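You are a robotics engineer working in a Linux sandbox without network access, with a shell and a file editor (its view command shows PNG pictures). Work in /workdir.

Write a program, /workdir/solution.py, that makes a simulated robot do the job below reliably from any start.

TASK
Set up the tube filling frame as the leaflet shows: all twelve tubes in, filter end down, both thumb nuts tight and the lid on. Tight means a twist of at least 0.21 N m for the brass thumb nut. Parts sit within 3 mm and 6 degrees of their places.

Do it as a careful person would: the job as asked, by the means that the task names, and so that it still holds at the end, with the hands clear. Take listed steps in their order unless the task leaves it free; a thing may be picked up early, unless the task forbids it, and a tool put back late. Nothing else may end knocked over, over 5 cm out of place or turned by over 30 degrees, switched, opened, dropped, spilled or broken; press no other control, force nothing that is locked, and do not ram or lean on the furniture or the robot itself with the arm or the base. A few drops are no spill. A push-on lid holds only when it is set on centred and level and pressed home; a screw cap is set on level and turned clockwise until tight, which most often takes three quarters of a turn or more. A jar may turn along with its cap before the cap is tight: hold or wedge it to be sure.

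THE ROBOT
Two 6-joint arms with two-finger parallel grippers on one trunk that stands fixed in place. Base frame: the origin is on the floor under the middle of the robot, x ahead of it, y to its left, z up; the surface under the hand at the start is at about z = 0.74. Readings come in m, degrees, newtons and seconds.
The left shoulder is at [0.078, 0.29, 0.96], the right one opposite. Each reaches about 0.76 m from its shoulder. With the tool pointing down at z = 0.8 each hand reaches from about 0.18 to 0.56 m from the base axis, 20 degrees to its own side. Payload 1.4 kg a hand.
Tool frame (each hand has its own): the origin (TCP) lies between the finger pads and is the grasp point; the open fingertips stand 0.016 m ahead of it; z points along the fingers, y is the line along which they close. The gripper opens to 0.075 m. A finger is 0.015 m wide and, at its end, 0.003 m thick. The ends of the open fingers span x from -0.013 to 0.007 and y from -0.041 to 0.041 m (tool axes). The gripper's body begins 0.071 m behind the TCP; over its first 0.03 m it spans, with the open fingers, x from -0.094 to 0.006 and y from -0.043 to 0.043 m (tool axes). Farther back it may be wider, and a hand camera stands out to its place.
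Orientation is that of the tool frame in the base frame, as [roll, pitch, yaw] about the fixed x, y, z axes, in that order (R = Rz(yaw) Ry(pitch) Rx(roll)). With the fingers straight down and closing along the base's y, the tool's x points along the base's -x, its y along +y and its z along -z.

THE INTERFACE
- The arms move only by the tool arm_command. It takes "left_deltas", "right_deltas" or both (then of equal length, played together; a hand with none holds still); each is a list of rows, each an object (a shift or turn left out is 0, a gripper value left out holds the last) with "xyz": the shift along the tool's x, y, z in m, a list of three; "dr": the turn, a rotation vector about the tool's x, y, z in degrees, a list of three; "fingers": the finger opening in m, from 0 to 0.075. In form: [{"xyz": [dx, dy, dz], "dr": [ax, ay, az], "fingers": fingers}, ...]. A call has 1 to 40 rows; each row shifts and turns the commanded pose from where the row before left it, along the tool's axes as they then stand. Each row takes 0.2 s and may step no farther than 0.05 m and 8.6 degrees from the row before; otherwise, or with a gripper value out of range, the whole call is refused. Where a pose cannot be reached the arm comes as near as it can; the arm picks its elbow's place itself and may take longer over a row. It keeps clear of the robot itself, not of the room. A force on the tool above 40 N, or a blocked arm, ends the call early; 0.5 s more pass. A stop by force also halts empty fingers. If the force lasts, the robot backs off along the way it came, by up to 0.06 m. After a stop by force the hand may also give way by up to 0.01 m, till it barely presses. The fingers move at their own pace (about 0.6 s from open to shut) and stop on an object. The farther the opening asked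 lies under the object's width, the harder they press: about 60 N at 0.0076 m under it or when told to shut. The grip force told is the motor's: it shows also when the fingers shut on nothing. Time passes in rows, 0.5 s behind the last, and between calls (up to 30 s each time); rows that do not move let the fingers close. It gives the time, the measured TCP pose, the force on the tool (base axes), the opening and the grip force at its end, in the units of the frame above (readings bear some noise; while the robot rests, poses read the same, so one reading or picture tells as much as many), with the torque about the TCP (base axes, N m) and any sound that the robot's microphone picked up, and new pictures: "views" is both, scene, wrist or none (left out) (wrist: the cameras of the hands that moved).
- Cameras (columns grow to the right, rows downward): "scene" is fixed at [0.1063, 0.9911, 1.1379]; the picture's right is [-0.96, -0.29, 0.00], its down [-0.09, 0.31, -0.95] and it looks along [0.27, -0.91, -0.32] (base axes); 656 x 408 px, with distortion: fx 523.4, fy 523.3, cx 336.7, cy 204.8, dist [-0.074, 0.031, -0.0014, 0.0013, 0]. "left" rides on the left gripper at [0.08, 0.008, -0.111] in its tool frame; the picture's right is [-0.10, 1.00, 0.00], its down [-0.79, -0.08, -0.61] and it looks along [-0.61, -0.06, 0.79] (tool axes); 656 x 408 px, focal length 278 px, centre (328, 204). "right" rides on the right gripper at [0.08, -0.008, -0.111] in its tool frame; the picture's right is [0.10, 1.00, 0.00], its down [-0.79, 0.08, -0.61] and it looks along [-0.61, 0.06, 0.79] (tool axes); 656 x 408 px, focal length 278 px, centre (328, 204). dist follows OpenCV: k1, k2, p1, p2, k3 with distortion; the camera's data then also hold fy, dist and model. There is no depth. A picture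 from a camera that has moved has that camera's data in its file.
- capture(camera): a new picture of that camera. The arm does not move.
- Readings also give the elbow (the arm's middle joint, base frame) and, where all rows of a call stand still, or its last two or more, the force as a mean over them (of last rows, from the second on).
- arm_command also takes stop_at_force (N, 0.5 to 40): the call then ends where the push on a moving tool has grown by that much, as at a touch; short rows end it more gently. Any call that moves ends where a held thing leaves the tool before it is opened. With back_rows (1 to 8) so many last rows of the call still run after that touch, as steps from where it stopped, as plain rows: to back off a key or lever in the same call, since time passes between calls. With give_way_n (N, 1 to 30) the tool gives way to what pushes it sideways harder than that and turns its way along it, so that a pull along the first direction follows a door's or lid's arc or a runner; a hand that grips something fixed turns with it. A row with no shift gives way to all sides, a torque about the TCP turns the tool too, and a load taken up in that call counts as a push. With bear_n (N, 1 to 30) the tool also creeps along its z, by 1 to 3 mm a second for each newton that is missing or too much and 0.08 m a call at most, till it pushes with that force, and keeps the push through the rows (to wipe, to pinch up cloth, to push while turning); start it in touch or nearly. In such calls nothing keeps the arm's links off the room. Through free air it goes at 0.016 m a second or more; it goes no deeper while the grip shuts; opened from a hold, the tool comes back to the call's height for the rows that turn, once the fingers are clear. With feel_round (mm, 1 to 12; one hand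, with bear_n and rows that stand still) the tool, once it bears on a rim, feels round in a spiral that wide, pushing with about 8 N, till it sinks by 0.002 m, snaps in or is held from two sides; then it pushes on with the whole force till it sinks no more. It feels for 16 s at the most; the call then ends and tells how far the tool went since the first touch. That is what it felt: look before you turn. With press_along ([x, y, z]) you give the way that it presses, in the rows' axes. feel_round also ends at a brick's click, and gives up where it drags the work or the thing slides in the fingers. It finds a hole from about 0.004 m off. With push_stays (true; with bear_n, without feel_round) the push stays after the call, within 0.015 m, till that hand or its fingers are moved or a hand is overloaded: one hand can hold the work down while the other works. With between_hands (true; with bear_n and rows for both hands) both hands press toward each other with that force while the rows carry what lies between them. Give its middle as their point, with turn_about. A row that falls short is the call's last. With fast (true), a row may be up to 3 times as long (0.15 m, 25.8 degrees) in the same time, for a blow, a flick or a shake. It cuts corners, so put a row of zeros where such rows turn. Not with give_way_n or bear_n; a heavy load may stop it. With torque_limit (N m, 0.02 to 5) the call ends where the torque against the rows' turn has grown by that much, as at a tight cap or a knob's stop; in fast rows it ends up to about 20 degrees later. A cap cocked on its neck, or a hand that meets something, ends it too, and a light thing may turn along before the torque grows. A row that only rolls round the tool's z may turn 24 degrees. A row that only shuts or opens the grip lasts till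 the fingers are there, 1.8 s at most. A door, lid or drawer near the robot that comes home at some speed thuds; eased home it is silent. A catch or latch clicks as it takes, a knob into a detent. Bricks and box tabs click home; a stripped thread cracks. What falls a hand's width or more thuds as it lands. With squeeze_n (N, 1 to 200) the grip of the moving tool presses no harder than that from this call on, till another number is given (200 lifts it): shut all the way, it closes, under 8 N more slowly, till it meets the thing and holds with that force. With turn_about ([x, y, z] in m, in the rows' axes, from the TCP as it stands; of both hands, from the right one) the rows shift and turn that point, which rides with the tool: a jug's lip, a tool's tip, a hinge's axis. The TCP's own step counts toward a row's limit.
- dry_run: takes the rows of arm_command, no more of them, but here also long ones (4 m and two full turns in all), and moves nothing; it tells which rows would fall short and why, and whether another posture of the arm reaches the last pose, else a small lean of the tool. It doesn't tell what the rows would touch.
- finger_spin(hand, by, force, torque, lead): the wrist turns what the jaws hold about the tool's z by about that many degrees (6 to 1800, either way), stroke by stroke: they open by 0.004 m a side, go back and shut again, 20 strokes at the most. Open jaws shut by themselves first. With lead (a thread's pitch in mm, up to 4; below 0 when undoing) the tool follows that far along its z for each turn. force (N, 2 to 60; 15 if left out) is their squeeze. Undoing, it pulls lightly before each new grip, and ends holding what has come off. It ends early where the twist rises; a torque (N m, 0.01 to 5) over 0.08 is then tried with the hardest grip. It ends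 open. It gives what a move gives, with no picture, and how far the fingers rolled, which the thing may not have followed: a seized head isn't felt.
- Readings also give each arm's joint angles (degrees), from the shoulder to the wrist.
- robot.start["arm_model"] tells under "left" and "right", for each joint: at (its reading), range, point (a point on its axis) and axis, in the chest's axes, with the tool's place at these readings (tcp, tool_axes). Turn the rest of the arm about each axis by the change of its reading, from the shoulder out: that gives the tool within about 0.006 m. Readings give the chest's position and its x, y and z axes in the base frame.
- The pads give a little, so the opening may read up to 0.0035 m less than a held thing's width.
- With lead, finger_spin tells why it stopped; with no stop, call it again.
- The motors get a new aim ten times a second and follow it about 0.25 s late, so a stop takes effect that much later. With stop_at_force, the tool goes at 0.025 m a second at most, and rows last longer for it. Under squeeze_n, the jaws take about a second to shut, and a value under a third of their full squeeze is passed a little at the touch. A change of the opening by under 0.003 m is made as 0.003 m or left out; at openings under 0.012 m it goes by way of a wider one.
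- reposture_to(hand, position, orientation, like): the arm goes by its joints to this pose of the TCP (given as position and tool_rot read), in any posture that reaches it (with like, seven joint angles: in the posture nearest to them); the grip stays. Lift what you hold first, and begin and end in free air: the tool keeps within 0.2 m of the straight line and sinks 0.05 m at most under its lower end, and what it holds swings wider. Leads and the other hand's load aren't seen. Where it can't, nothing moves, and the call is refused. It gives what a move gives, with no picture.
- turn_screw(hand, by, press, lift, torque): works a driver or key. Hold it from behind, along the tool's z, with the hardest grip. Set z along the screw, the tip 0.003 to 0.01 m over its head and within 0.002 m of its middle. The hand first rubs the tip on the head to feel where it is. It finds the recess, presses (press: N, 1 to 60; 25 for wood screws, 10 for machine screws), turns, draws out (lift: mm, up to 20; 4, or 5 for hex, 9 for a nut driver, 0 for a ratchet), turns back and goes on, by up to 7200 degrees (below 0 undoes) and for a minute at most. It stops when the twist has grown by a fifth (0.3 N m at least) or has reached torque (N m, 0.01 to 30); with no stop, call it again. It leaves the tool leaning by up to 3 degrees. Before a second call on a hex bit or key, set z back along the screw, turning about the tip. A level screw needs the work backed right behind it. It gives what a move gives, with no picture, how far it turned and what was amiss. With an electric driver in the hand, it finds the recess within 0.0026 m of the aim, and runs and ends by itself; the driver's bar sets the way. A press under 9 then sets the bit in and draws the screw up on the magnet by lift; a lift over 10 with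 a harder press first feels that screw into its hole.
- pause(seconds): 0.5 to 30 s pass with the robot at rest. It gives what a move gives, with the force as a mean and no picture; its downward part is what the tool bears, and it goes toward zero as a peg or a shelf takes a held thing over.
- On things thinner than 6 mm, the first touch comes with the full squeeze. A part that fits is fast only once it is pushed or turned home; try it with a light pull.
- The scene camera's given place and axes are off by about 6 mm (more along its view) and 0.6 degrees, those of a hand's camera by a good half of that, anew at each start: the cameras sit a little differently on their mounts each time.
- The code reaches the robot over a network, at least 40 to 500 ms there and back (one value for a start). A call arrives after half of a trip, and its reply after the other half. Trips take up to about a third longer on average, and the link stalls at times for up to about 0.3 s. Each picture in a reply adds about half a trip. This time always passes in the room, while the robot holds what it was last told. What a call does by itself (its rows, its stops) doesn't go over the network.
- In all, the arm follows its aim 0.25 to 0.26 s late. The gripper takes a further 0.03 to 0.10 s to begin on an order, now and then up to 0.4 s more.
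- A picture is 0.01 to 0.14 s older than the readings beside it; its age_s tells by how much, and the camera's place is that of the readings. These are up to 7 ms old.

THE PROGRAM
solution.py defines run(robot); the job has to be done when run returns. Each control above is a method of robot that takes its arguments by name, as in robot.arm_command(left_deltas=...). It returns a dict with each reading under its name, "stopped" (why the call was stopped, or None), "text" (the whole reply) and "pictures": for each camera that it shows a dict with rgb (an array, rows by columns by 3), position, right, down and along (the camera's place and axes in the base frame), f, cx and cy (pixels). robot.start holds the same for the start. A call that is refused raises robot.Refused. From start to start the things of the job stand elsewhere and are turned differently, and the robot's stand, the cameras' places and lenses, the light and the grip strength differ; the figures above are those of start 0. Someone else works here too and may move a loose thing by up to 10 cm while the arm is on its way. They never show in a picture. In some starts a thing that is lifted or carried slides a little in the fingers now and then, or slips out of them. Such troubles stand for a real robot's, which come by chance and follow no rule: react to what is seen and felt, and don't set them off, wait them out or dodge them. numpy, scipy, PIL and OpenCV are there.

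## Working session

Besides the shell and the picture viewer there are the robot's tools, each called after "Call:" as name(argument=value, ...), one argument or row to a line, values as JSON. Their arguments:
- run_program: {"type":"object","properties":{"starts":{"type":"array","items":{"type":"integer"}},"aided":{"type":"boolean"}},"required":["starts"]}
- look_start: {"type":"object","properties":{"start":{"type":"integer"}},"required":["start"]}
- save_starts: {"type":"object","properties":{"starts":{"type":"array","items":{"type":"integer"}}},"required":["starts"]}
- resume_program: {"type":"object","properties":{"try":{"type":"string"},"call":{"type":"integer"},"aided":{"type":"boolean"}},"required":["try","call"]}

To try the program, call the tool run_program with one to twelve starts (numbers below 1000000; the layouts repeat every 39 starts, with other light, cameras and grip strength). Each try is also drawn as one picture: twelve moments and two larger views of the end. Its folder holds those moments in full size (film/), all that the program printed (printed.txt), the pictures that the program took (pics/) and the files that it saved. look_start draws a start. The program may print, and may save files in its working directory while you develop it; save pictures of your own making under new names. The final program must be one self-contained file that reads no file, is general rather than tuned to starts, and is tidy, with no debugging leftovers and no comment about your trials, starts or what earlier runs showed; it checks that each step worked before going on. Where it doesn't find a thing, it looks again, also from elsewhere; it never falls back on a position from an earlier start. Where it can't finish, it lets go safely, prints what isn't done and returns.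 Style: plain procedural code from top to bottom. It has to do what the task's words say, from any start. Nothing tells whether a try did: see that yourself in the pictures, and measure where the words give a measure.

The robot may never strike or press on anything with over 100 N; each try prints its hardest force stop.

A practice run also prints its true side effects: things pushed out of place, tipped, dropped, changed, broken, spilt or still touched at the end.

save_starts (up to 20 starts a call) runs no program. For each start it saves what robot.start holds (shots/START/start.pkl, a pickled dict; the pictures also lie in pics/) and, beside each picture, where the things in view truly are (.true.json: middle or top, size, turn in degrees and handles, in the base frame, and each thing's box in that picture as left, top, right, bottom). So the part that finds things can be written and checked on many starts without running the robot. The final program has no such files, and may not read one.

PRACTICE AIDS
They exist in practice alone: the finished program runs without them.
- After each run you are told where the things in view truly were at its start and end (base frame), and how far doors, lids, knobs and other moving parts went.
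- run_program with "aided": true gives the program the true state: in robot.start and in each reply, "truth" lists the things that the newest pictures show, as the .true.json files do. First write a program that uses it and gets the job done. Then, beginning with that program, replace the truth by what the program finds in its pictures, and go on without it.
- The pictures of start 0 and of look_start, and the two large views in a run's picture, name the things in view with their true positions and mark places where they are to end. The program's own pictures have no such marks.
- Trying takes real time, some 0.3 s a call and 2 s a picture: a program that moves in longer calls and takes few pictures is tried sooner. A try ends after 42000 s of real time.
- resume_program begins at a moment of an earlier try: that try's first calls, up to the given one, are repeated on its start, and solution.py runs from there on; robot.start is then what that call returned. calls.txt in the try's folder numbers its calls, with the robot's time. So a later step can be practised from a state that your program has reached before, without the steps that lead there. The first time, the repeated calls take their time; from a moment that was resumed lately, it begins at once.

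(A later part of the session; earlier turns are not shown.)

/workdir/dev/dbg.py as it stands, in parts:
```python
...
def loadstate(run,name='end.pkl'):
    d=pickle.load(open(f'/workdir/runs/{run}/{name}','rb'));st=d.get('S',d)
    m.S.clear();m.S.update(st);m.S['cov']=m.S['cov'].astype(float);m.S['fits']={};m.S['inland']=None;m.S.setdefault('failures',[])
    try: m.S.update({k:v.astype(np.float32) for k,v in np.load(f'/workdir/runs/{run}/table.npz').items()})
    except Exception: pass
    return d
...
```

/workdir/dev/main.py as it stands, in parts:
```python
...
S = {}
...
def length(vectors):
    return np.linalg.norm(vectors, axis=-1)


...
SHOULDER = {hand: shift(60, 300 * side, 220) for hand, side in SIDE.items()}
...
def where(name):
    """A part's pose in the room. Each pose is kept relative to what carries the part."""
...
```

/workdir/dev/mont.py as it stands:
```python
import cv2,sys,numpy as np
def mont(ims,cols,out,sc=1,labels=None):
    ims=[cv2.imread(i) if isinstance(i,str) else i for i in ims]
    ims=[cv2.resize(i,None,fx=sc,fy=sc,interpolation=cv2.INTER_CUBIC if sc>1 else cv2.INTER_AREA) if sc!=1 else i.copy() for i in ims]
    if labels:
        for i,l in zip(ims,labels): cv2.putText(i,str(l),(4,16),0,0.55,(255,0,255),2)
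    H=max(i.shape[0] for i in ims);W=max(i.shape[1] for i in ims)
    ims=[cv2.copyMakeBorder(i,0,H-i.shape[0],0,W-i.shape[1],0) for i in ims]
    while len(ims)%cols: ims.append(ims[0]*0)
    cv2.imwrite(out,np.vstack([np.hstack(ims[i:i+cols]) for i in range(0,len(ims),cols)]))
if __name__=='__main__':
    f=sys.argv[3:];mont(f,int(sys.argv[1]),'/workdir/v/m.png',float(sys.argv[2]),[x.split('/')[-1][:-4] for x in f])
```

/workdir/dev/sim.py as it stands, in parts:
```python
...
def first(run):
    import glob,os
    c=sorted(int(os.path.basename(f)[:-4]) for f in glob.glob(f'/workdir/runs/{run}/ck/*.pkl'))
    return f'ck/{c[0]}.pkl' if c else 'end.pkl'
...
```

View /workdir/v/m1.png

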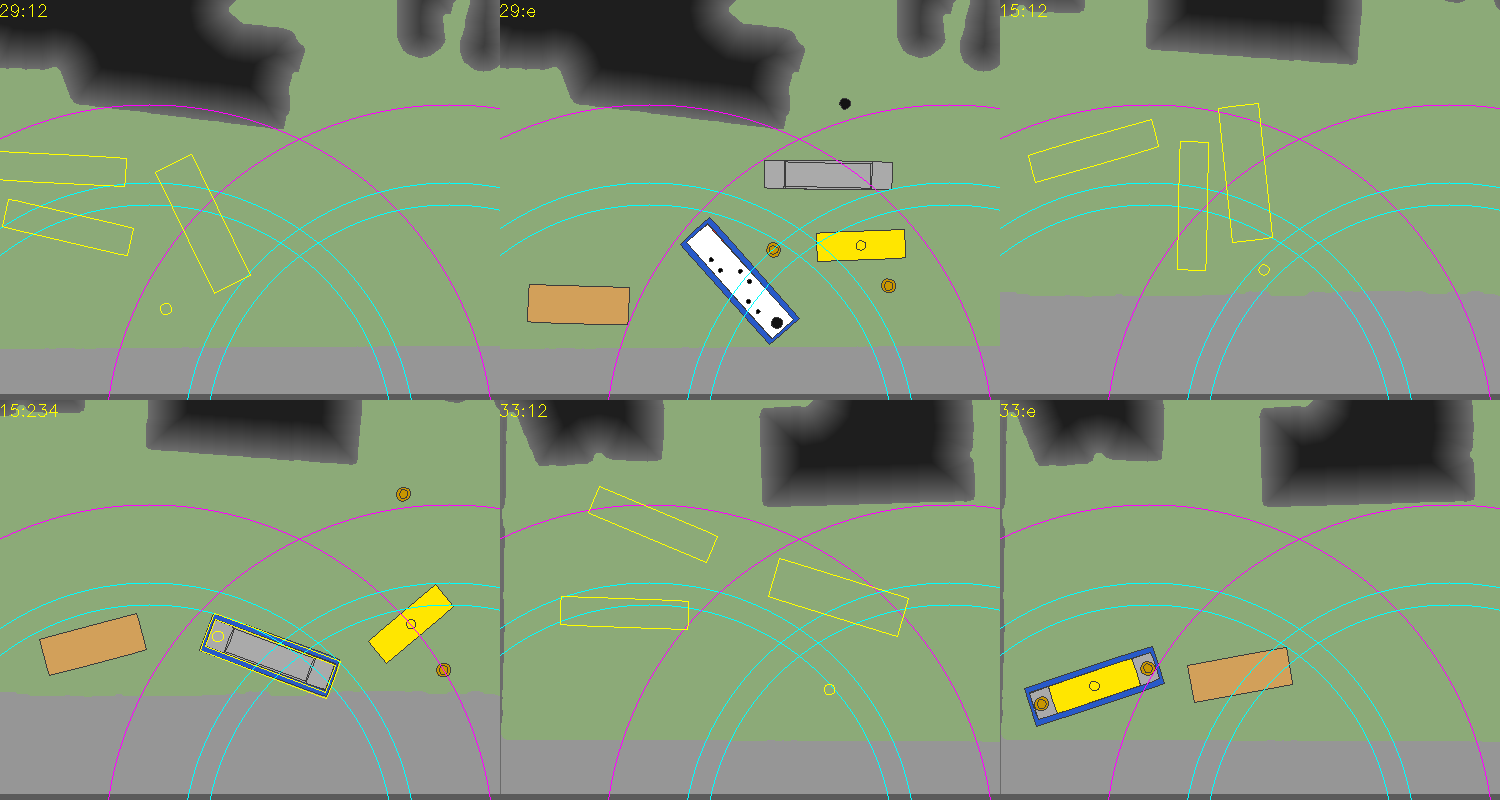

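View /workdir/v/m.png

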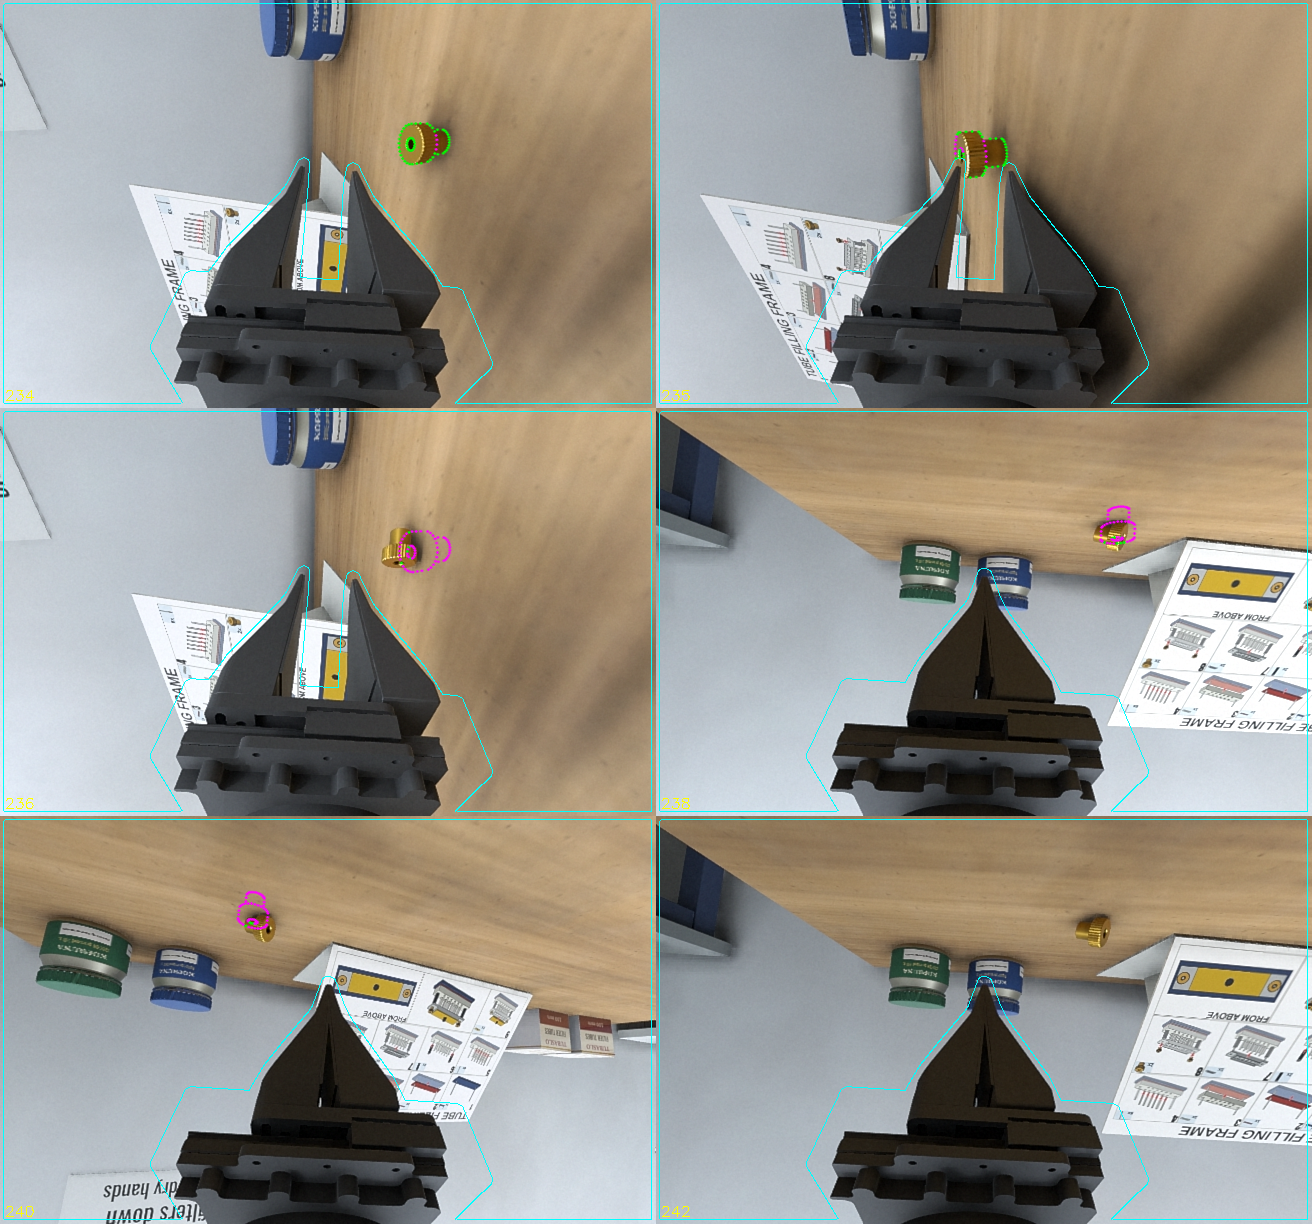

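```bash
cd /workdir/dev; export PYTHONPATH=.:$PYTHONPATH; python3 calls.py 041_start215 634 643 | cut -c1-220; cat x_pinch.py; cat calls.py; grep -n "nut" ../runs/041_start215/printed.txt | head; ls ../runs | grep -E "03[89]"
```

```text
634 r 17 {'views': 'wrist'} [ 737.1 -207.9   91.7] [-115.   -1.  -98.] F [-1.2, -0.4, 1.8] T [0.02, 0.09, 0.0] o26.1 0.0 
635 r 10  [ 735.5 -207.7   22.2] [-115.   -1.  -98.] F [-7.3, -2.2, 4.3] T [-0.03, 0.09, 0.03] o26.1 0.1 
636 r 6  [ 737.5 -207.9   10.8] [-115.   -1.  -98.] F [-7.9, -1.6, 4.3] T [-0.07, 0.06, -0.03] o26.1 0.1 
638 r 11  [ 756.2 -209.1    9.7] [-114.   -1.  -98.] F [1.2, 0.2, 1.1] T [0.04, -0.02, -0.09] o26.1 0.0 
639 r 6 {'squeeze_n': 200} [ 756.7 -209.     9.6] [-115.   -1.  -98.] F [-7.1, -2.0, 2.9] T [0.02, -0.08, 0.0] o0.0 40.8 
640 r 4  [ 756.5 -208.     9.8] [-115.   -1.  -98.] F [-6.0, -2.1, 3.0] T [0.03, -0.02, -0.03] o26.1 0.0 
641 r 8  [ 731.5 -206.8    9. ] [-115.   -1.  -98.] F [8.3, 2.3, -4.6] T [-0.04, 0.07, 0.04] o26.1 0.1 
642 l 2  [374.7 198.4 306.5] [-179.   38.  163.] F [0.0, -0.4, -0.3] T [0.09, 0.03, -0.02] o0.0 27.0 
643 r 8  [ 732.5 -207.8   96.5] [-115.   -1.  -98.] F [5.5, 1.2, -2.9] T [0.0, -0.07, 0.04] o26.1 0.1 
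import harness,numpy as np,traceback
def run(robot):
    m,P=harness.load(robot);m.begin(P);m.survey();m.S['surveyed']=1;S=m.S;DEG=m.DEG
    def holds(hand,c,r=7,z=20):
        away=m.unit((c-m.SHOULDER[hand])[:2,3]);yaw=np.arctan2(away[1],away[0])/DEG
        return away,m.pointing(*-r*away,z,yaw,69)@m.turn(2,np.array([90,-90])*DEG)@m.shift(-1,0,-16)
    def pinch(hand,name,dist,r,z,sq,lift):
        c=m.shift(*m.where(name)[:3,3]);away,H=holds(hand,c,r,z)
        cost=m.pose_costs(hand,m.shift(*-np.outer(away,(0,25,max(dist,0)+25)))[:,None]@c@H,26,m.obstacles([name])).max(0);hold=H[cost.argmin()]
        m.trace('PINCH',round(m.length((c-m.SHOULDER[hand])[:2,3])),dist,r,z,sq,lift,cost)
        m.approach(hand,name,m.inverse(m.where(name))@m.shift(*-25*away)@c@hold,26)
        goal=lambda:m.shift(*m.where(name)[:3,3])@hold
        m.come_down(hand,m.shift(*-15*away)@goal());m.observe(m.picture(hand))
        m.slide(hand,goal(),3,rest=2);m.settle(hand,goal(),(1,0,16),1.2)
        def tell(t): R=S['reply'];d=m.apply(m.tool(hand),(1,0,16))-m.where(name)[:3,3];m.trace(' ',t,f"r {d[:2]@away:.1f} z {d[2]:.1f} tilt {np.degrees(np.arccos(-m.tool(hand)[2,2])):.0f} open {S['opening'][hand]:.1f} grip {R[hand+'_finger_force']}",R[hand+'_contact_force'])
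        m.observe(m.picture(hand));tell('at');t0=m.tool(hand)
        m.set_fingers(hand,0,6,look=True,squeeze_n=sq);tell('shut')
        try:
            m.slide(hand,m.shift(0,0,lift)@t0,3);tell('lift')
            m.slide(hand,m.shift(*-dist*away,lift)@t0,5,look=True);tell('moved')
            m.slide(hand,m.shift(*-dist*away,2)@t0,3);tell('down')
        except RuntimeError as e: tell('LOST')
        m.set_fingers(hand,26,4)
        m.set_pose(name,None,m.shift(*(m.tool(hand)-t0)[:2,3])@m.where(name),m.on_table(2,4))
        v=m.observe(m.slide(hand,m.shift(*-25*away,2)@m.tool(hand),6,look=True,rest=2))
        m.travel(hand,m.above(hand,m.tool(hand),26));m.trace('RESULT',name in v['shown']);return name in v['shown']
    out=[]
    try:
      for name in m.NUTS:
        maps=m.obstacles([name]);best=(99,);tk,hd,_=m.GRASPS['nut']
        for hand in m.SIDE:
            pc=m.pick_costs(name,m.obstacles())[hand][-1]
            if pc.min()>=20: continue
            for a in range(-60,61,3):
                c=m.shift(*(m.SHOULDER[hand][:2,3]+680*np.array([np.cos(a*DEG),np.sin(a*DEG)])));away,H=holds(hand,c)
                if S['inland'][m.cells(c[:3,3]+(*45*away,0))]<25: continue
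                t=m.table_costs(hand,name,c,tk[-1:],maps)[0]
                k=t.min()+m.pose_costs(hand,m.shift(*-np.outer(away,(-40,0,40)))[:,None]@c@H,26,maps).max(0).min()
                if k<best[0]: best=(k,hand,c@m.symmetries(name)[t.argmin()],pc.argmin())
        if best[0]>=20: out.append('nospot');continue
        _,hand,spot,spin=best
        if not m.pick(hand,name,m.grasp_poses(name,-1,spin)): continue
        m.observe(m.travel(hand,m.above(hand,spot@hd[-1],28),look=True));m.come_down(hand,m.shift(0,0,-1)@spot@hd[-1],1.5);p=m.where(name);m.let_go(hand,name,None,m.flat(p[0,3],p[1,3],m.heading(p)),m.on_table(2,2))
        for dist,r,z,sq,lift in ((-40,7,20,20,8),(40,7,20,20,8),(-40,6,20,20,3),(40,6,20,200,8),(40,8,20,20,8)):
            ok=pinch(hand,name,dist,r,z,sq,lift);out.append(ok)
            if not ok: break
        if not ok: m.forget(name)
        else: break
    except Exception: print(traceback.format_exc()[-300:])
    harness.save(m);print(out)
"""python3 calls.py RUN FROM TO: per call true tool pose estimate is not stored; prints readings"""
import sys,pickle,numpy as np
np.set_printoptions(precision=1,suppress=True,linewidth=200)
def log(run):
    f=open(f'/workdir/runs/{run}/log.pkl','rb');out=[]
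    while 1:
        try: out.append(pickle.load(f))
        except Exception: return out
if __name__=='__main__':
  for e in log(sys.argv[1]):
    if int(sys.argv[2])<=e['n']<=int(sys.argv[3]):
        a,r=e['args'],e['reply'];hs=[h for h in('left','right') if h+'_deltas' in a] or [a.get('camera') or a.get('hand')];h=hs[0];rows=a.get(h+'_deltas',[])
        if h+'_position' not in r: continue
        print(e['n'],h[0],len(rows),{k:v for k,v in a.items() if 'deltas' not in k and v!='none'} or '',np.array(r[h+'_position'])*1000-(0,0,740),np.array(r[h+'_tool_rot']).round(),'F',r[h+'_contact_force'],'T',r[h+'_torque'],'o%.1f'%(r[h+'_opening']*1000),r[h+'_finger_force'],(r['stopped'] or '')[:40])
1:FAILED the nut is nowhere to be seen
038_start221
038_start224
038_start226
038_start230
039_start221
039_start224
039_start226
```

```bash
cd /workdir/dev; cat sim.py sim2.py; grep -E "FAIL|RETRY" sim2_a.txt | cut -c1-420; tail -3 sim2_a.txt | cut -c1-300
```

```text
"""kinematic dry run of the whole job on a saved survey"""
import sys,build
from dbg import *
from mock import Mock
import types,traceback
def first(run):
    import glob,os
    c=sorted(int(os.path.basename(f)[:-4]) for f in glob.glob(f'/workdir/runs/{run}/ck/*.pkl'))
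    return f'ck/{c[0]}.pkl' if c else 'end.pkl'
def dry(run,verbose=0,mutate=None):
    loadstate(run,first(run));label=mutate() if mutate else run;m.S.update(lead={},hold={},failures=[],posture=(None,np.zeros(6)));R=Mock(m,0);S=m.S;S.update(robot=R,doubted=set(),last={},random=np.random.default_rng(0))
    for h in m.SIDE:
        P=m.link_frames(h,S['joints'][h])[6];R.r[h+'_position']=list((P[:3,3]+(0,0,740))/1000);R.r[h+'_tool_rot']=list(m.Rotation.from_matrix(P[:3,:3]).as_euler('xyz',degrees=True));R.r[h+'_opening']=0;R.r[h+'_torque']=[0,0,.5]
    m.FRICTION[:]=0;m.STIFFNESS[:]=10**8;m.note_readings(R.r);S['aim']=dict(S['joints']);S['bias']={h:np.zeros(6) for h in m.SIDE};S['slack']={h:np.zeros(6) for h in m.SIDE}
    log=[];m.print=lambda *a:log.append('RETRY('+str(a[1])+')')
    m.make_view=lambda h,p:dict(hand=h)
    def observe(v): v.update(shown=set(m.PARTS),hidden=set());S['doubted'].clear();return v
    m.observe=observe
    def grip(h,n,f=0): R.r[h+'_opening']=m.WIDTH[m.kind(n)]/1000;S['opening'][h]=m.WIDTH[m.kind(n)]
    m.grip=grip
    def wrap(name,f):
        o=ORIG.setdefault(name,getattr(m,name))
        def g(*a,**k):
            r=o(*a,**k);t=f(r,*a)
            if t: log.append(t)
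            return r
        setattr(m,name,g)
    wrap('draw_in',lambda r,n:f'draw{m.length((m.where(n)-m.SHOULDER["right"])[:2,3]):.0f}')
    sf=ORIG.setdefault('set_fingers',m.set_fingers)
    m.set_fingers=lambda h,o,*a,**k:sf(h,12 if o==0 and k.get('squeeze_n')==200 else o,*a,**k)
    wrap('tow',lambda r,n,p,w,pa:f'tow:{n}{len(pa)*12-12}')
    wrap('put_on_table',lambda r,h,n,*a:f'stage:{h[0]}{n}')
    wrap('put_in_frame',lambda r,h,n:r and m.kind(n)!='tube' and f'{h[0]}:{n}'+(f'(drop{S["drop"]:.0f})' if S.get("drop") else ''))
    o=ORIG.setdefault('let_go',m.let_go)
    def let_go(h,n,par,pose,dev): S['drop']=max(0,round(m.where(n)[2,3]-pose[2,3]));return o(h,n,par,pose,dev)
    m.let_go=let_go
    t=time.time();ims=[topview(label)];ok=True
    try:
        m.persist(m.station_base);log.append(f'st{m.station_costs(m.where("base")[None])[0]:.1f}');b=m.where('base');ims=None
        for n in ['pad','block']+['tube']*12+m.SLEEVES+['tray']+m.NUTS+['lid']:
            m.persist(m.advance,m.next_tube() if n=='tube' else n)
            for k in m.NUTS if n=='nut 2' else ():
                h,poses=m.stroke_plan(k)[1:];log.append(h and f'{h[0]}{len(poses)}');m.persist(m.tighten,k)
        for h in m.SIDE: m.withdraw(h)
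    except Exception as e:
        ok=False;log.append(f'FAIL {n if "n" in dir() else ""} {e}')
        if verbose or not isinstance(e,RuntimeError): traceback.print_exc()
    print(label,f'{time.time()-t:.0f}s {__import__("resource").getrusage(0).ru_maxrss>>10}M {R.calls}c',' '.join(map(str,log)),flush=True)
    fin=topview(label);pickle.dump({k:v for k,v in S.items() if k!='robot'},open('/tmp/simend.pkl','wb'));b=m.where('base');loadstate(run,first(run));mutate and mutate()
    return topview(label,[('base',b,(255,255,255))]) if ok else fin
ORIG={}
if __name__=='__main__':
    mont([dry(r,len(sys.argv)==2) for r in sys.argv[1:]],2,'/workdir/v/m.png')
"""kinematic dry runs on mixed layouts: sim2.py SEED.. or sim2.py A-B"""
import sys,glob,os,sim
from dbg import *
def pool():
    if os.path.exists('/workdir/dev/pool.pkl'): return pickle.load(open('/workdir/dev/pool.pkl','rb'))
    P={}
    for r in sorted(glob.glob('/workdir/runs/040*')+glob.glob('/workdir/runs/037*')):
        r=os.path.basename(r);loadstate(r,sim.first(r));near=m.GRID[:,425,0][m.S['inland'][:,425]>0].min()
        P[r]=(near,{n:planar(n)[[0,1,3]]-(near,0,0) for n in m.PARTS[:10]})
    pickle.dump(P,open('/workdir/dev/pool.pkl','wb'));return P
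P=pool();RUNS=sorted(P)
def mutate(seed):
    rng=np.random.default_rng(seed);host=RUNS[seed%len(RUNS)];near,own=P[host]
    while 1:
        placed=[]
        for n in ['rack','block','pad','base','tray','lid']+m.NUTS+m.SLEEVES:
            d=m.distance_from(m.part_heights(placed)>0) if placed else np.full(m.GRID_SHAPE,99.)
            for k in range(300):
                x,y,a=(own if n in('rack','block','pad') else P[RUNS[rng.integers(len(RUNS))]][1])[n]+(near,0,0)+rng.normal(size=3)*(20,25,10)
                m.S['pose'][n]=m.flat(x,y,a*m.DEG);c=m.cells(m.apply(m.where(n),m.PART_POINTS[m.kind(n)][0]))
                r=min(m.length((m.where(n)-m.SHOULDER[h])[:2,3]) for h in m.SIDE)
                if d[c].min()>21 and m.S['inland'][c].min()>12 and r<dict(rack=470,base=610,block=600,pad=730,tray=750,lid=620).get(n,725): break
            else: break
            placed.append(n)
        else: return f'{seed}:{host[-3:]}'
if __name__=='__main__':
    a=sys.argv[1:];seeds=range(*map(int,a[0].split('-'))) if '-' in a[0] else list(map(int,a));ims=[]
    for s in seeds:
        im=sim.dry(RUNS[s%len(RUNS)],len(seeds)==1,lambda:mutate(s))
        if len(seeds)<7: ims.append(im)
    if ims: mont(ims,2,'/workdir/v/m.png')
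34:231 26s 295M 76c stage:rlid stage:rnut 1 stage:lsleeve 1 tow:base168 tow:base144 st10.1 RETRY(the pad is out of reach) RETRY(the pad is out of reach) RETRY(the pad is out of reach) RETRY(the pad is out of reach) RETRY(the pad is out of reach) RETRY(the pad is out of reach) FAIL pad the pad is out of reach
77:221 27s 298M 76c stage:rnut 1 stage:rsleeve 1 tow:base72 tow:base192 tow:base120 st2.3 RETRY(the pad is out of reach) RETRY(the pad is out of reach) RETRY(the pad is out of reach) RETRY(the pad is out of reach) RETRY(the pad is out of reach) RETRY(the pad is out of reach) FAIL pad the pad is out of reach
79:226 26s 298M 311c stage:rsleeve 1 tow:base168 tow:base168 st8.0 stage:lblock tow:pad240 l:pad(drop23) l:block(drop41) r:sleeve 1 r:sleeve 2 RETRY(the tray is out of reach) RETRY(the tray is out of reach) RETRY(the tray is out of reach) RETRY(the tray is out of reach) RETRY(the tray is out of reach) RETRY(the tray is out of reach) FAIL tray the tray is out of reach
83:232 16s 298M 44c tow:base192 tow:base192 st7.4 RETRY(the pad is out of reach) RETRY(the pad is out of reach) RETRY(the pad is out of reach) RETRY(the pad is out of reach) RETRY(the pad is out of reach) RETRY(the pad is out of reach) FAIL pad the pad is out of reach
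86:197 16s 298M 400c st4.2 stage:lblock tow:pad168 l:pad(drop5) l:block l:sleeve 1 RETRY(no free air over the right hand's goal) RETRY(no free air over the right hand's goal) r:sleeve 2 l:tray l:nut 1 stage:rnut 2 l:nut 2 l40 l40 r:lid
134:197 15s 300M 384c tow:base192 st3.9 l:pad(drop47) l:block l:sleeve 1 l:sleeve 2 stage:rtray l:tray l:nut 1 RETRY(no free air over the right hand's goal) RETRY(no free air over the right hand's goal) r:nut 2 l40 l40 l:lid
167:213 17s 300M 385c tow:base96 st2.3 tow:pad72 l:pad(drop5) l:block l:sleeve 1 l:sleeve 2 r:tray r:nut 1 r:nut 2 l40 l35 r:lid
168:199 30s 300M 452c stage:rnut 2 tow:base120 tow:base192 st3.2 tow:pad192 l:pad(drop47) l:block(drop4) r:sleeve 1 r:sleeve 2 stage:rlid tow:tray192 r:tray r:nut 1 r:nut 2 r40 l40 r:lid
169:207 30s 300M 452c stage:lsleeve 1 tow:base144 tow:base192 st6.4 stage:lblock tow:pad192 l:pad(drop22) l:block(drop16) l:sleeve 1 r:sleeve 2 stage:rlid tow:tray240 r:tray l:nut 1 r:nut 2 l40 r40 r:lid
```

```bash
cd /workdir; grep -hE "PINCH|  at r|shut r|moved r|RESULT|LOST" runs/039_*/trace.txt | cut -d' ' -f4- | cut -c1-110 | head -90; cat dev/t43.py
```

```text
 PINCH 682 -40 7 20 20 8 [1.8 1.8]
   at r -7.1 z 19.5 tilt 70 open 25.3 grip 0.0 [-5.5, -2.1, 3.6]
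   shut r -5.1 z 22.4 tilt 70 open 12.8 grip 16.9 [1.7, -0.3, 3.4]
   moved r 30.5 z 25.4 tilt 69 open 11.9 grip 18.7 [-8.4, -3.1, 4.0]
 RESULT True
 PINCH 723 40 7 20 20 8 [1.6 1.6]
   at r -6.5 z 22.9 tilt 70 open 25.7 grip 0.1 [-7.5, -2.9, 3.8]
   shut r -5.6 z 23.5 tilt 70 open 12.3 grip 16.5 [-5.1, -0.7, 3.0]
   moved r -47.8 z 27.7 tilt 69 open 11.7 grip 22.0 [5.9, 2.4, -4.8]
 RESULT False
 PINCH 682 -40 7 20 20 8 [ 1.8 22.2]
   at r -6.7 z 20.2 tilt 70 open 26.1 grip 0.1 [-5.8, 1.5, 3.9]
   shut r -6.0 z 21.1 tilt 70 open 12.5 grip 16.8 [-3.8, 1.9, 4.4]
   moved r 31.0 z 25.5 tilt 68 open 11.8 grip 17.5 [-8.4, 3.1, 2.9]
 RESULT True
 PINCH 718 40 7 20 20 8 [ 1.9 22.2]
   at r -5.8 z 22.0 tilt 70 open 25.9 grip 0.0 [2.5, -2.1, -0.8]
   shut r -6.0 z 21.5 tilt 70 open 12.4 grip 17.1 [-0.7, -0.4, -0.4]
   moved r -48.0 z 25.5 tilt 68 open 11.9 grip 18.6 [6.6, -1.4, -5.5]
 RESULT True
 PINCH 676 -40 6 20 20 3 [ 1.9 22.2]
   at r -5.7 z 20.7 tilt 70 open 25.9 grip 0.0 [-0.7, -0.1, 2.6]
   shut r -5.8 z 20.6 tilt 70 open 13.0 grip 14.5 [-0.6, 0.3, 2.2]
   moved r 33.6 z 24.3 tilt 70 open 11.8 grip 17.6 [-8.3, 2.6, 4.0]
 RESULT True
 PINCH 714 40 6 20 200 8 [ 2.2 22.2]
   at r -5.0 z 20.5 tilt 69 open 25.9 grip 0.1 [-7.5, 3.0, 3.0]
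   shut r -3.4 z 24.4 tilt 70 open 11.4 grip 49.7 [0.1, -0.5, 2.8]
   moved r -45.2 z 26.4 tilt 69 open 11.4 grip 49.9 [6.4, -1.6, -3.8]
 RESULT True
 PINCH 672 40 8 20 20 8 [ 2.2 22.2]
   at r -8.8 z 18.1 tilt 69 open 26.4 grip 0.1 [0.1, -1.1, 1.9]
   shut r -8.0 z 20.5 tilt 70 open 12.5 grip 17.1 [0.0, -2.0, 3.2]
   LOST r -18.1 z 21.8 tilt 68 open 0.0 grip 38.6 [-0.8, 0.4, 0.5]
 RESULT True
import sys
from dbg import *
for run in sys.argv[1:]:
    import glob,os
    c=sorted(int(os.path.basename(f)[:-4]) for f in glob.glob(f'/workdir/runs/{run}/ck/*.pkl'))
    loadstate(run,f'ck/{c[0]}.pkl' if c else 'end.pkl')
    print(run,' | '.join(f"{n} {planar(n)[0]:.0f},{planar(n)[1]:.0f},{planar(n)[3]:.0f}" for n in ['tray','lid','nut 1','nut 2','sleeve 1','sleeve 2'] if n in m.S['pose']))
```

```bash
cd /workdir/dev; export PYTHONPATH=.:$PYTHONPATH; cat > t64.py <<'E'
import sys,glob,os
from dbg import *
import sim
seen={}
for r in sorted(glob.glob('/workdir/runs/0[3-9]*')):
    r=os.path.basename(r);lay=int(r.split('start')[1])%39
    if glob.glob(f'/workdir/runs/{r}/ck/*.pkl') and os.path.exists(f'/workdir/runs/{r}/table.npz') and min(int(os.path.basename(f)[:-4]) for f in glob.glob(f'/workdir/runs/{r}/ck/*.pkl'))<40: seen[lay]=r
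print('missing',[i for i in range(39) if i not in seen])
pickle.dump(seen,open('layouts.pkl','wb'))
for lay,r in sorted(seen.items()):
    loadstate(r,sim.first(r))
    print(lay,r,' '.join(f"{n[0]+n[-1]} {min(m.length((m.where(n)-m.SHOULDER[h])[:2,3]) for h in m.SIDE):.0f}" for n in ['base','pad','block','tray','lid']+m.NUTS+m.SLEEVES if n in m.S['pose']))
E
python3 t64.py
```

```text
missing []
0 040_start195 be 442 pd 508 bk 386 ty 564 ld 350 n1 304 n2 196 s1 363 s2 472
1 040_start196 be 387 pd 559 bk 399 ty 640 ld 424 n1 618 n2 557 s1 369 s2 439
2 040_start197 be 350 pd 538 bk 473 ty 607 ld 339 n1 291 n2 416 s1 489 s2 373
3 036_start198 be 514 pd 590 bk 456 ty 495 ld 422 n1 258 n2 679 s1 332 s2 412
4 037_start199 be 595 pd 677 bk 566 ty 706 ld 566 n1 443 n2 365 s1 583 s2 688
5 040_start200 be 521 pd 633 bk 464 ty 558 ld 340 n1 350 n2 515 s1 382 s2 341
6 040_start201 be 444 pd 542 bk 455 ty 613 ld 351 n1 310 n2 548 s1 343 s2 540
7 035_start202 be 551 pd 641 bk 483 ty 637 ld 341 n1 552 n2 463 s1 565 s2 422
8 040_start203 be 513 pd 593 bk 454 ty 592 ld 320 n1 286 n2 419 s1 399 s2 499
9 040_start204 be 532 pd 529 bk 389 ty 431 ld 424 n1 421 n2 269 s1 331 s2 254
10 035_start205 be 528 pd 582 bk 405 ty 584 ld 316 n1 359 n2 496 s1 431 s2 607
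11 040_start206 be 533 pd 563 bk 443 ty 597 ld 459 n1 300 n2 440 s1 340 s2 467
12 037_start207 be 563 pd 674 bk 552 ty 742 ld 499 n1 372 n2 599 s1 431 s2 686
13 040_start208 be 414 pd 597 bk 472 ty 709 ld 450 n1 345 n2 357 s1 454 s2 648
14 036_start209 be 547 pd 724 bk 532 ty 719 ld 442 n1 468 n2 531 s1 455 s2 660
15 040_start210 be 434 pd 629 bk 384 ty 445 ld 387 n1 304 n2 570 s1 504 s2 260
16 036_start211 be 467 pd 599 bk 413 ty 545 ld 316 n1 390 n2 353 s1 328 s2 309
17 040_start212 be 478 pd 594 bk 469 ty 593 ld 448 n1 302 n2 300 s1 357 s2 523
18 040_start213 be 545 pd 515 bk 408 ty 529 ld 341 n1 395 n2 402 s1 384 s2 300
19 041_start214 be 512 pd 575 bk 444 ty 517 ld 366 n1 346 n2 310 s1 563 s2 606
20 041_start215 be 587 pd 608 bk 496 ty 650 ld 458 n1 717 n2 465 s1 554 s2 427
21 041_start216 be 481 pd 570 bk 421 ty 604 ld 449 n1 329 n2 304 s1 363 s2 274
22 037_start217 be 509 pd 691 bk 558 ty 692 ld 462 n1 521 n2 514 s1 584 s2 472
23 041_start218 be 409 pd 525 bk 398 ty 535 ld 334 n1 432 n2 353 s1 541 s2 311
24 041_start219 be 523 pd 611 bk 461 ty 579 ld 536 n1 296 n2 409 s1 404 s2 443
25 037_start220 be 525 pd 658 bk 548 ty 707 ld 520 n1 425 n2 537 s1 386 s2 596
26 037_start221 be 545 pd 707 bk 530 ty 632 ld 460 n1 534 n2 440 s1 378 s2 564
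27 041_start222 be 520 pd 625 bk 513 ty 639 ld 576 n1 354 n2 412 s1 397 s2 496
28 041_start223 be 484 pd 594 bk 430 ty 617 ld 481 n1 374 n2 384 s1 613 s2 499
29 037_start224 be 353 pd 607 bk 504 ty 600 ld 439 n1 493 n2 480 s1 437 s2 497
30 041_start225 be 548 pd 607 bk 468 ty 544 ld 373 n1 386 n2 433 s1 420 s2 647
31 037_start226 be 599 pd 692 bk 570 ty 642 ld 567 n1 394 n2 475 s1 461 s2 634
32 041_start227 be 586 pd 659 bk 508 ty 554 ld 441 n1 338 n2 562 s1 527 s2 596
33 037_start228 be 563 pd 651 bk 499 ty 618 ld 445 n1 386 n2 461 s1 398 s2 611
34 041_start229 be 459 pd 584 bk 470 ty 600 ld 445 n1 349 n2 469 s1 278 s2 722
35 037_start230 be 463 pd 701 bk 465 ty 430 ld 329 n1 317 n2 519 s1 352 s2 542
36 041_start231 be 577 pd 722 bk 585 ty 744 ld 587 n1 443 n2 457 s1 458 s2 468
37 037_start232 be 573 pd 711 bk 548 ty 708 ld 559 n1 408 n2 399 s1 372 s2 443
38 041_start233 be 556 pd 658 bk 484 ty 591 ld 411 n1 363 n2 449 s1 387 s2 403
```

```bash
cd /workdir; sed -n 1,14p runs/041_start216/trace.txt | cut -c1-200; cd dev;  python3 calls.py 041_start216 30 39 | cut -c1-200; cd ..; grep -B9 -A3 "met something" runs/041_start215/trace.txt | cut -c1-170 | head -60
```

```text
c17 p16 t65  persist station_base
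c17 p16 t65   tow_or_clear base ((112,[-0.7 -0.7],#17)) (sleeve 2)
c17 p16 t65    pick left sleeve 2 (<-5,0,55>,<-5,0,55>)
c18 p17 t85      see l 4 bad:  
c21 p17 t92     grip left sleeve 2
c22 p17 t95      = None open 21.4 grip 17.2 F [-3.0, 2.0, -0.4] T [-0.04, -0.01, -0.02]
c24 p18 t99      see l 5 bad:   held sleeve 2 ok [280.6 134.5  87.3]
c24 p18 t99    put_on_table left sleeve 2 {} #550
c25 p19 t103      see l 5 bad:   held sleeve 2 ok [ 274.2 -120.6   88.6]
c27 p19 t108     let_go left sleeve 2 None <272,-120,0> #6
c29 p20 t112       see l 6 bad:  
c29 p20 t112   tow_or_clear base ((112,[-0.7 -0.7],#17)) ()
c29 p20 t112    tow base 112 [-0.7 -0.7] #17
c31 p21 t126      see r 15 bad: t9 
30 l 27  [228.6 432.4 272. ] [-180.   -1. -142.] F [3.3, 2.1, 2.5] T [-0.01, -0.02, -0.04] o40.3 0.0 
31 r 23 {'views': 'wrist'} [402.8 168.9 194.4] [ 179.   33. -120.] F [-6.1, -7.6, -2.2] T [-0.05, 0.06, -0.06] o32.0 0.2 
32 r 12  [414.6 180.3  95.7] [ 179.   33. -120.] F [0.2, 0.3, 2.2] T [-0.05, 0.08, 0.04] o32.0 0.1 
33 r 6  [414.9 180.1  83.4] [ 179.   33. -120.] F [-3.4, -2.9, 1.6] T [-0.01, 0.05, -0.01] o32.0 0.0 
34 r 6 {'squeeze_n': 200} [415.8 179.9  83.1] [ 179.   33. -120.] F [3.6, 4.2, 4.4] T [-0.1, 0.16, -0.05] o7.7 60.2 
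35 r 6  [416.7 180.8  89.8] [ 179.   34. -120.] F [5.9, 6.6, -17.3] T [0.21, 0.18, -0.02] o7.7 59.9 
36 r 6  [416.7 181.   96.9] [ 179.   34. -120.] F [11.0, 12.8, -22.6] T [0.23, 0.43, 0.01] o7.7 60.3 
37 r 6  [412.6 173.8  87. ] [ 179.   32. -120.] F [-5.7, -8.3, -10.6] T [0.24, -0.07, -0.02] o7.7 60.2 stopped in row 3 (right hand): the force
38 r 4  [411.7 172.   84.1] [ 179.   32. -120.] F [0.6, 0.7, 0.5] T [-0.05, -0.02, 0.01] o31.7 0.1 
39 l 2  [228.3 432.1 271.8] [-180.   -1. -142.] F [-0.8, 0.3, 1.5] T [-0.03, -0.03, 0.01] o40.3 0.0 
c436 p160 t951     = None open 6.6 grip 45.6 F [-5.9, -1.4, 0.8] T [0.05, 0.02, -0.05]
c438 p161 t956     see l 6 bad:   held tube 9 ok [474.3 463.5 130.9]
c438 p161 t956   put_in_frame left tube 9
c439 p162 t962     see l 18 bad:   held tube 9 ok [440.6  74.2 149.7]
c440 p162 t966    thread left tube 9 <-14,-14,0>
c445 p163 t970      see l 18 bad:   held tube 9 ok [443.7  76.4  57.1]
c445 p163 t970     watch_over left tube 9 <-14,-14,0>
c446 p164 t970       see r 13 bad:   held tube 9 ok [439.6  79.3  57.2]
c449 p165 t973      see l 18 bad:   held tube 9 ok [443.4  75.8  63.1]
c453 p165 t978     RAISE the left hand has met something
c453 p165 t978   PRINT Trying again: the left hand has met something
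c453 p165 t978   recover
c455 p165 t982   put_in_frame left tube 9
c456 p166 t984     see l 18 bad:   held tube 9 ok [439.2  75.8 149.1]
c457 p166 t988    thread left tube 9 <-14,-14,0>
c463 p167 t993      see l 17 bad:   held tube 9 ok [443.2  76.   60.2]
c463 p167 t993     watch_over left tube 9 <-14,-14,0>
c464 p168 t993       see r 13 bad:   held tube 9 ok [438.4  77.7  54.8]
c464 p168 t993     RAISE the left hand has met something
c464 p168 t993   PRINT Trying again: the left hand has met something
c464 p168 t993   recover
c466 p168 t998   put_in_frame left tube 9
c467 p169 t1003     see l 10 bad: rack t11  held tube 9 ok [431.7  91.  137. ]
--
c475 p172 t1011      err tube [ 2.2 -0.5  3.7] side 2.3 top 3.7 F [6.9 0.  0.8]
c476 p173 t1014      see l 13 bad:   held tube 9 ok [430.2  77.4  46.1]
c476 p173 t1014     watch_over left tube 9 <-14,-14,0>
c477 p174 t1014       see r 12 bad: t9  held tube 9 BAD [430.2  77.4  46.1]
c477 p174 t1014      err tube [-9.4 -5.1 -7.5] side 10.7 top -7.5 F [-1.   1.3  1.1]
c481 p175 t1021      see l 10 bad: t9  held tube 9 BAD [442.8  74.7  57.8]
c482 p176 t1026      see r 21 bad:   held tube 9 ok [441.2  66.9  67. ]
c482 p176 t1026     watch_over left tube 9 <-14,-14,0>
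c483 p177 t1031       see r 14 bad: t9  held tube 9 BAD [441.1  67.   67.2]
c484 p177 t1033     RAISE the left hand has met something
c484 p177 t1033   PRINT Trying again: the left hand has met something
c484 p177 t1033   recover
c486 p177 t1037   put_in_frame left tube 9
c487 p178 t1044     see l 14 bad: t7  held tube 9 ok [431.5  66.3 143.2]
```

```bash
cd /workdir; awk '{n=substr($1,2)+0} n>=466 && n<=505' runs/041_start215/trace.txt | cut -c1-130 | grep -v watch_over; cd dev; export PYTHONPATH=.:$PYTHONPATH; python3 calls.py 041_start215 439 465 | cut -c1-120; cat t19.py
```

```text
c466 p168 t998   put_in_frame left tube 9
c467 p169 t1003     see l 10 bad: rack t11  held tube 9 ok [431.7  91.  137. ]
c468 p169 t1006    thread left tube 9 <-14,-14,0>
c470 p170 t1007      see l 12 bad:   held tube 9 ok [441.1  76.6  57.9]
c471 p171 t1007       see r 13 bad:   held tube 9 ok [442.1  78.7  53.9]
c475 p172 t1011      see l 12 bad:   held tube 9 ok [442.6  75.4  57.3]
c475 p172 t1011      err tube [ 2.2 -0.5  3.7] side 2.3 top 3.7 F [6.9 0.  0.8]
c476 p173 t1014      see l 13 bad:   held tube 9 ok [430.2  77.4  46.1]
c477 p174 t1014       see r 12 bad: t9  held tube 9 BAD [430.2  77.4  46.1]
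c477 p174 t1014      err tube [-9.4 -5.1 -7.5] side 10.7 top -7.5 F [-1.   1.3  1.1]
c481 p175 t1021      see l 10 bad: t9  held tube 9 BAD [442.8  74.7  57.8]
c482 p176 t1026      see r 21 bad:   held tube 9 ok [441.2  66.9  67. ]
c483 p177 t1031       see r 14 bad: t9  held tube 9 BAD [441.1  67.   67.2]
c484 p177 t1033     RAISE the left hand has met something
c484 p177 t1033   PRINT Trying again: the left hand has met something
c484 p177 t1033   recover
c486 p177 t1037   put_in_frame left tube 9
c487 p178 t1044     see l 14 bad: t7  held tube 9 ok [431.5  66.3 143.2]
c488 p178 t1048    thread left tube 9 <-14,-14,0>
c490 p179 t1049      see l 13 bad:   held tube 9 ok [443.1  75.1  57.3]
c491 p180 t1049       see r 13 bad: s2  held tube 9 ok [443.   74.8  56.6]
c493 p181 t1051      see l 13 bad: t8  held tube 9 ok [441.7  76.5  55.9]
c493 p181 t1051      err tube [1.  0.  2.3] side 1.0 top 2.3 F [ 6.1  0.4 -0.3]
c494 p182 t1054      see l 12 bad:   held tube 9 ok [441.3  76.6  46.9]
c495 p183 t1054       see r 13 bad: s2  held tube 9 ok [441.1  76.2  46.3]
c495 p183 t1054      err tube [ 0.6 -0.6 -7.3] side 0.8 top -7.3 F [-0.6 -0.2  1.7]
c495 p183 t1054     err tube [ 0.6 -0.6 -7.3] side 0.8 top -7.3 F [-0.6 -0.2  1.7]
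c496 p183 t1056    let_go left tube 9 block <441,77,24> #6
c498 p184 t1060      see l 15 bad:  
c498 p184 t1060  persist advance tube 1
c498 p184 t1060   pick left tube 1 (<0,2,89>,<0,2,89>)
c500 p185 t1067     see l 10 bad:  
c504 p185 t1074    grip left tube 1
c505 p185 t1077     = None open 7.0 grip 22.2 F [-3.8, 0.3, 2.1] T [-0.01, 0.03, 0.05]
439 l 28 {'views': 'wrist'} [435.7  68.8 242.6] [-180.   19.  144.] F [1.7, -1.7, 2.1] T [0.06, 0.03, 0.03] o6.6 45.2 
440 l 11  [436.1  71.1 154.5] [180.  18. 145.] F [-4.2, 3.0, -0.3] T [-0.05, 0.02, -0.07] o6.6 46.1 
441 l 2  [438.4  68.5 151.2] [-180.   18.  145.] F [-5.0, 3.3, -0.5] T [-0.02, 0.0, -0.1] o6.6 45.6 
442 l 1  [437.8  68.8 149.9] [180.  18. 145.] F [-1.5, 1.3, 0.3] T [0.01, 0.0, -0.07] o6.6 45.3 
443 l 1  [437.7  69.1 150.2] [180.  18. 145.] F [-2.1, 0.5, -1.6] T [0.0, -0.03, -0.03] o6.6 45.4 
444 l 1  [437.7  68.2 150.6] [180.  18. 145.] F [0.0, -0.2, -0.7] T [-0.01, -0.02, -0.08] o6.6 45.6 
447 l 1  [437.3  66.6 150.2] [-180.   18.  144.] F [-5.8, 3.6, -0.7] T [0.03, 0.05, 0.01] o6.6 45.5 
448 l 1  [439.6  65.8 149.7] [-180.   18.  144.] F [-4.4, 3.9, -0.6] T [0.02, 0.02, 0.0] o6.6 46.0 
450 l 6  [438.9  65.1 145.8] [180.  17. 144.] F [-3.4, 4.2, 2.5] T [-0.03, -0.03, -0.04] o6.6 45.5 
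451 l 1  [439.   65.3 145.3] [-180.   17.  144.] F [-3.7, 2.5, 7.1] T [0.04, 0.04, -0.07] o6.6 45.7 
452 l 1  [439.3  65.5 144.8] [-180.   17.  144.] F [-4.8, 2.1, 8.7] T [0.03, 0.06, -0.03] o6.6 46.1 
453 l 1  [439.7  65.1 144.9] [180.  16. 144.] F [-4.6, 3.1, 10.8] T [0.03, 0.09, -0.05] o6.6 46.0 
454 l 9  [440.6  67.3 240.4] [180.  17. 144.] F [-5.9, 4.0, -3.1] T [-0.06, -0.02, -0.01] o6.6 45.8 
455 r 2  [248.  -92.6 106.2] [174.  38. -92.] F [-0.3, 0.5, 0.3] T [-0.06, 0.04, -0.03] o0.0 40.6 
456 l 7 {'views': 'wrist'} [440.1  67.2 235.9] [-179.   16.  160.] F [-1.8, -0.1, -1.2] T [-0.02, 0.08, -0.07] o6.6 45.5
457 l 14  [441.5  67.4 149.6] [-179.   17.  160.] F [-1.9, 1.1, 0.8] T [0.04, 0.04, -0.07] o6.6 45.5 
458 l 2  [442.4  67.  146.1] [-179.   17.  160.] F [-1.0, 0.8, 3.3] T [0.05, 0.04, -0.02] o6.6 46.0 
459 l 1  [442.7  66.  145.4] [-179.   16.  160.] F [-4.8, 3.4, 4.4] T [0.04, 0.0, 0.0] o6.6 46.0 
460 l 1  [442.3  65.5 145. ] [-179.   16.  160.] F [-0.7, 1.9, 9.1] T [0.04, 0.09, -0.05] o6.6 45.7 
461 l 1  [442.9  66.9 145.1] [-179.   16.  160.] F [-1.9, 0.5, 9.4] T [0.12, 0.09, 0.0] o6.6 45.8 
462 l 1  [442.8  66.  145. ] [-179.   16.  160.] F [-1.9, 1.6, 10.8] T [0.07, 0.12, -0.03] o6.6 45.5 
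465 l 9  [444.5  66.6 241.3] [-179.   16.  160.] F [-1.2, 0.9, 0.3] T [0.0, -0.03, 0.05] o6.6 45.5 
import sys
from dbg import *
run=sys.argv[1];ims=[];sc=float(sys.argv[2])
for a in sys.argv[3:]:
    n,*box=map(int,a.split(','));v=snap(run,n);m.picture=lambda h:{};m.observe(v);im=overlay(v,sc,label=str(n))
    if box: im=im[int(box[1]*sc):int(box[3]*sc),int(box[0]*sc):int(box[2]*sc)]
    ims.append(im)
mont(ims,2 if len(ims)>1 else 1,'/workdir/v/m.png')
```

```bash
cd /workdir/dev; export PYTHONPATH=.:$PYTHONPATH; python3 t19.py 041_start215 2 161,180,20,500,230 163,180,20,500,230 164,170,0,490,210 168,170,0,490,210 173,180,20,500,230 174,170,0,490,210
```

```text
(no output)
```

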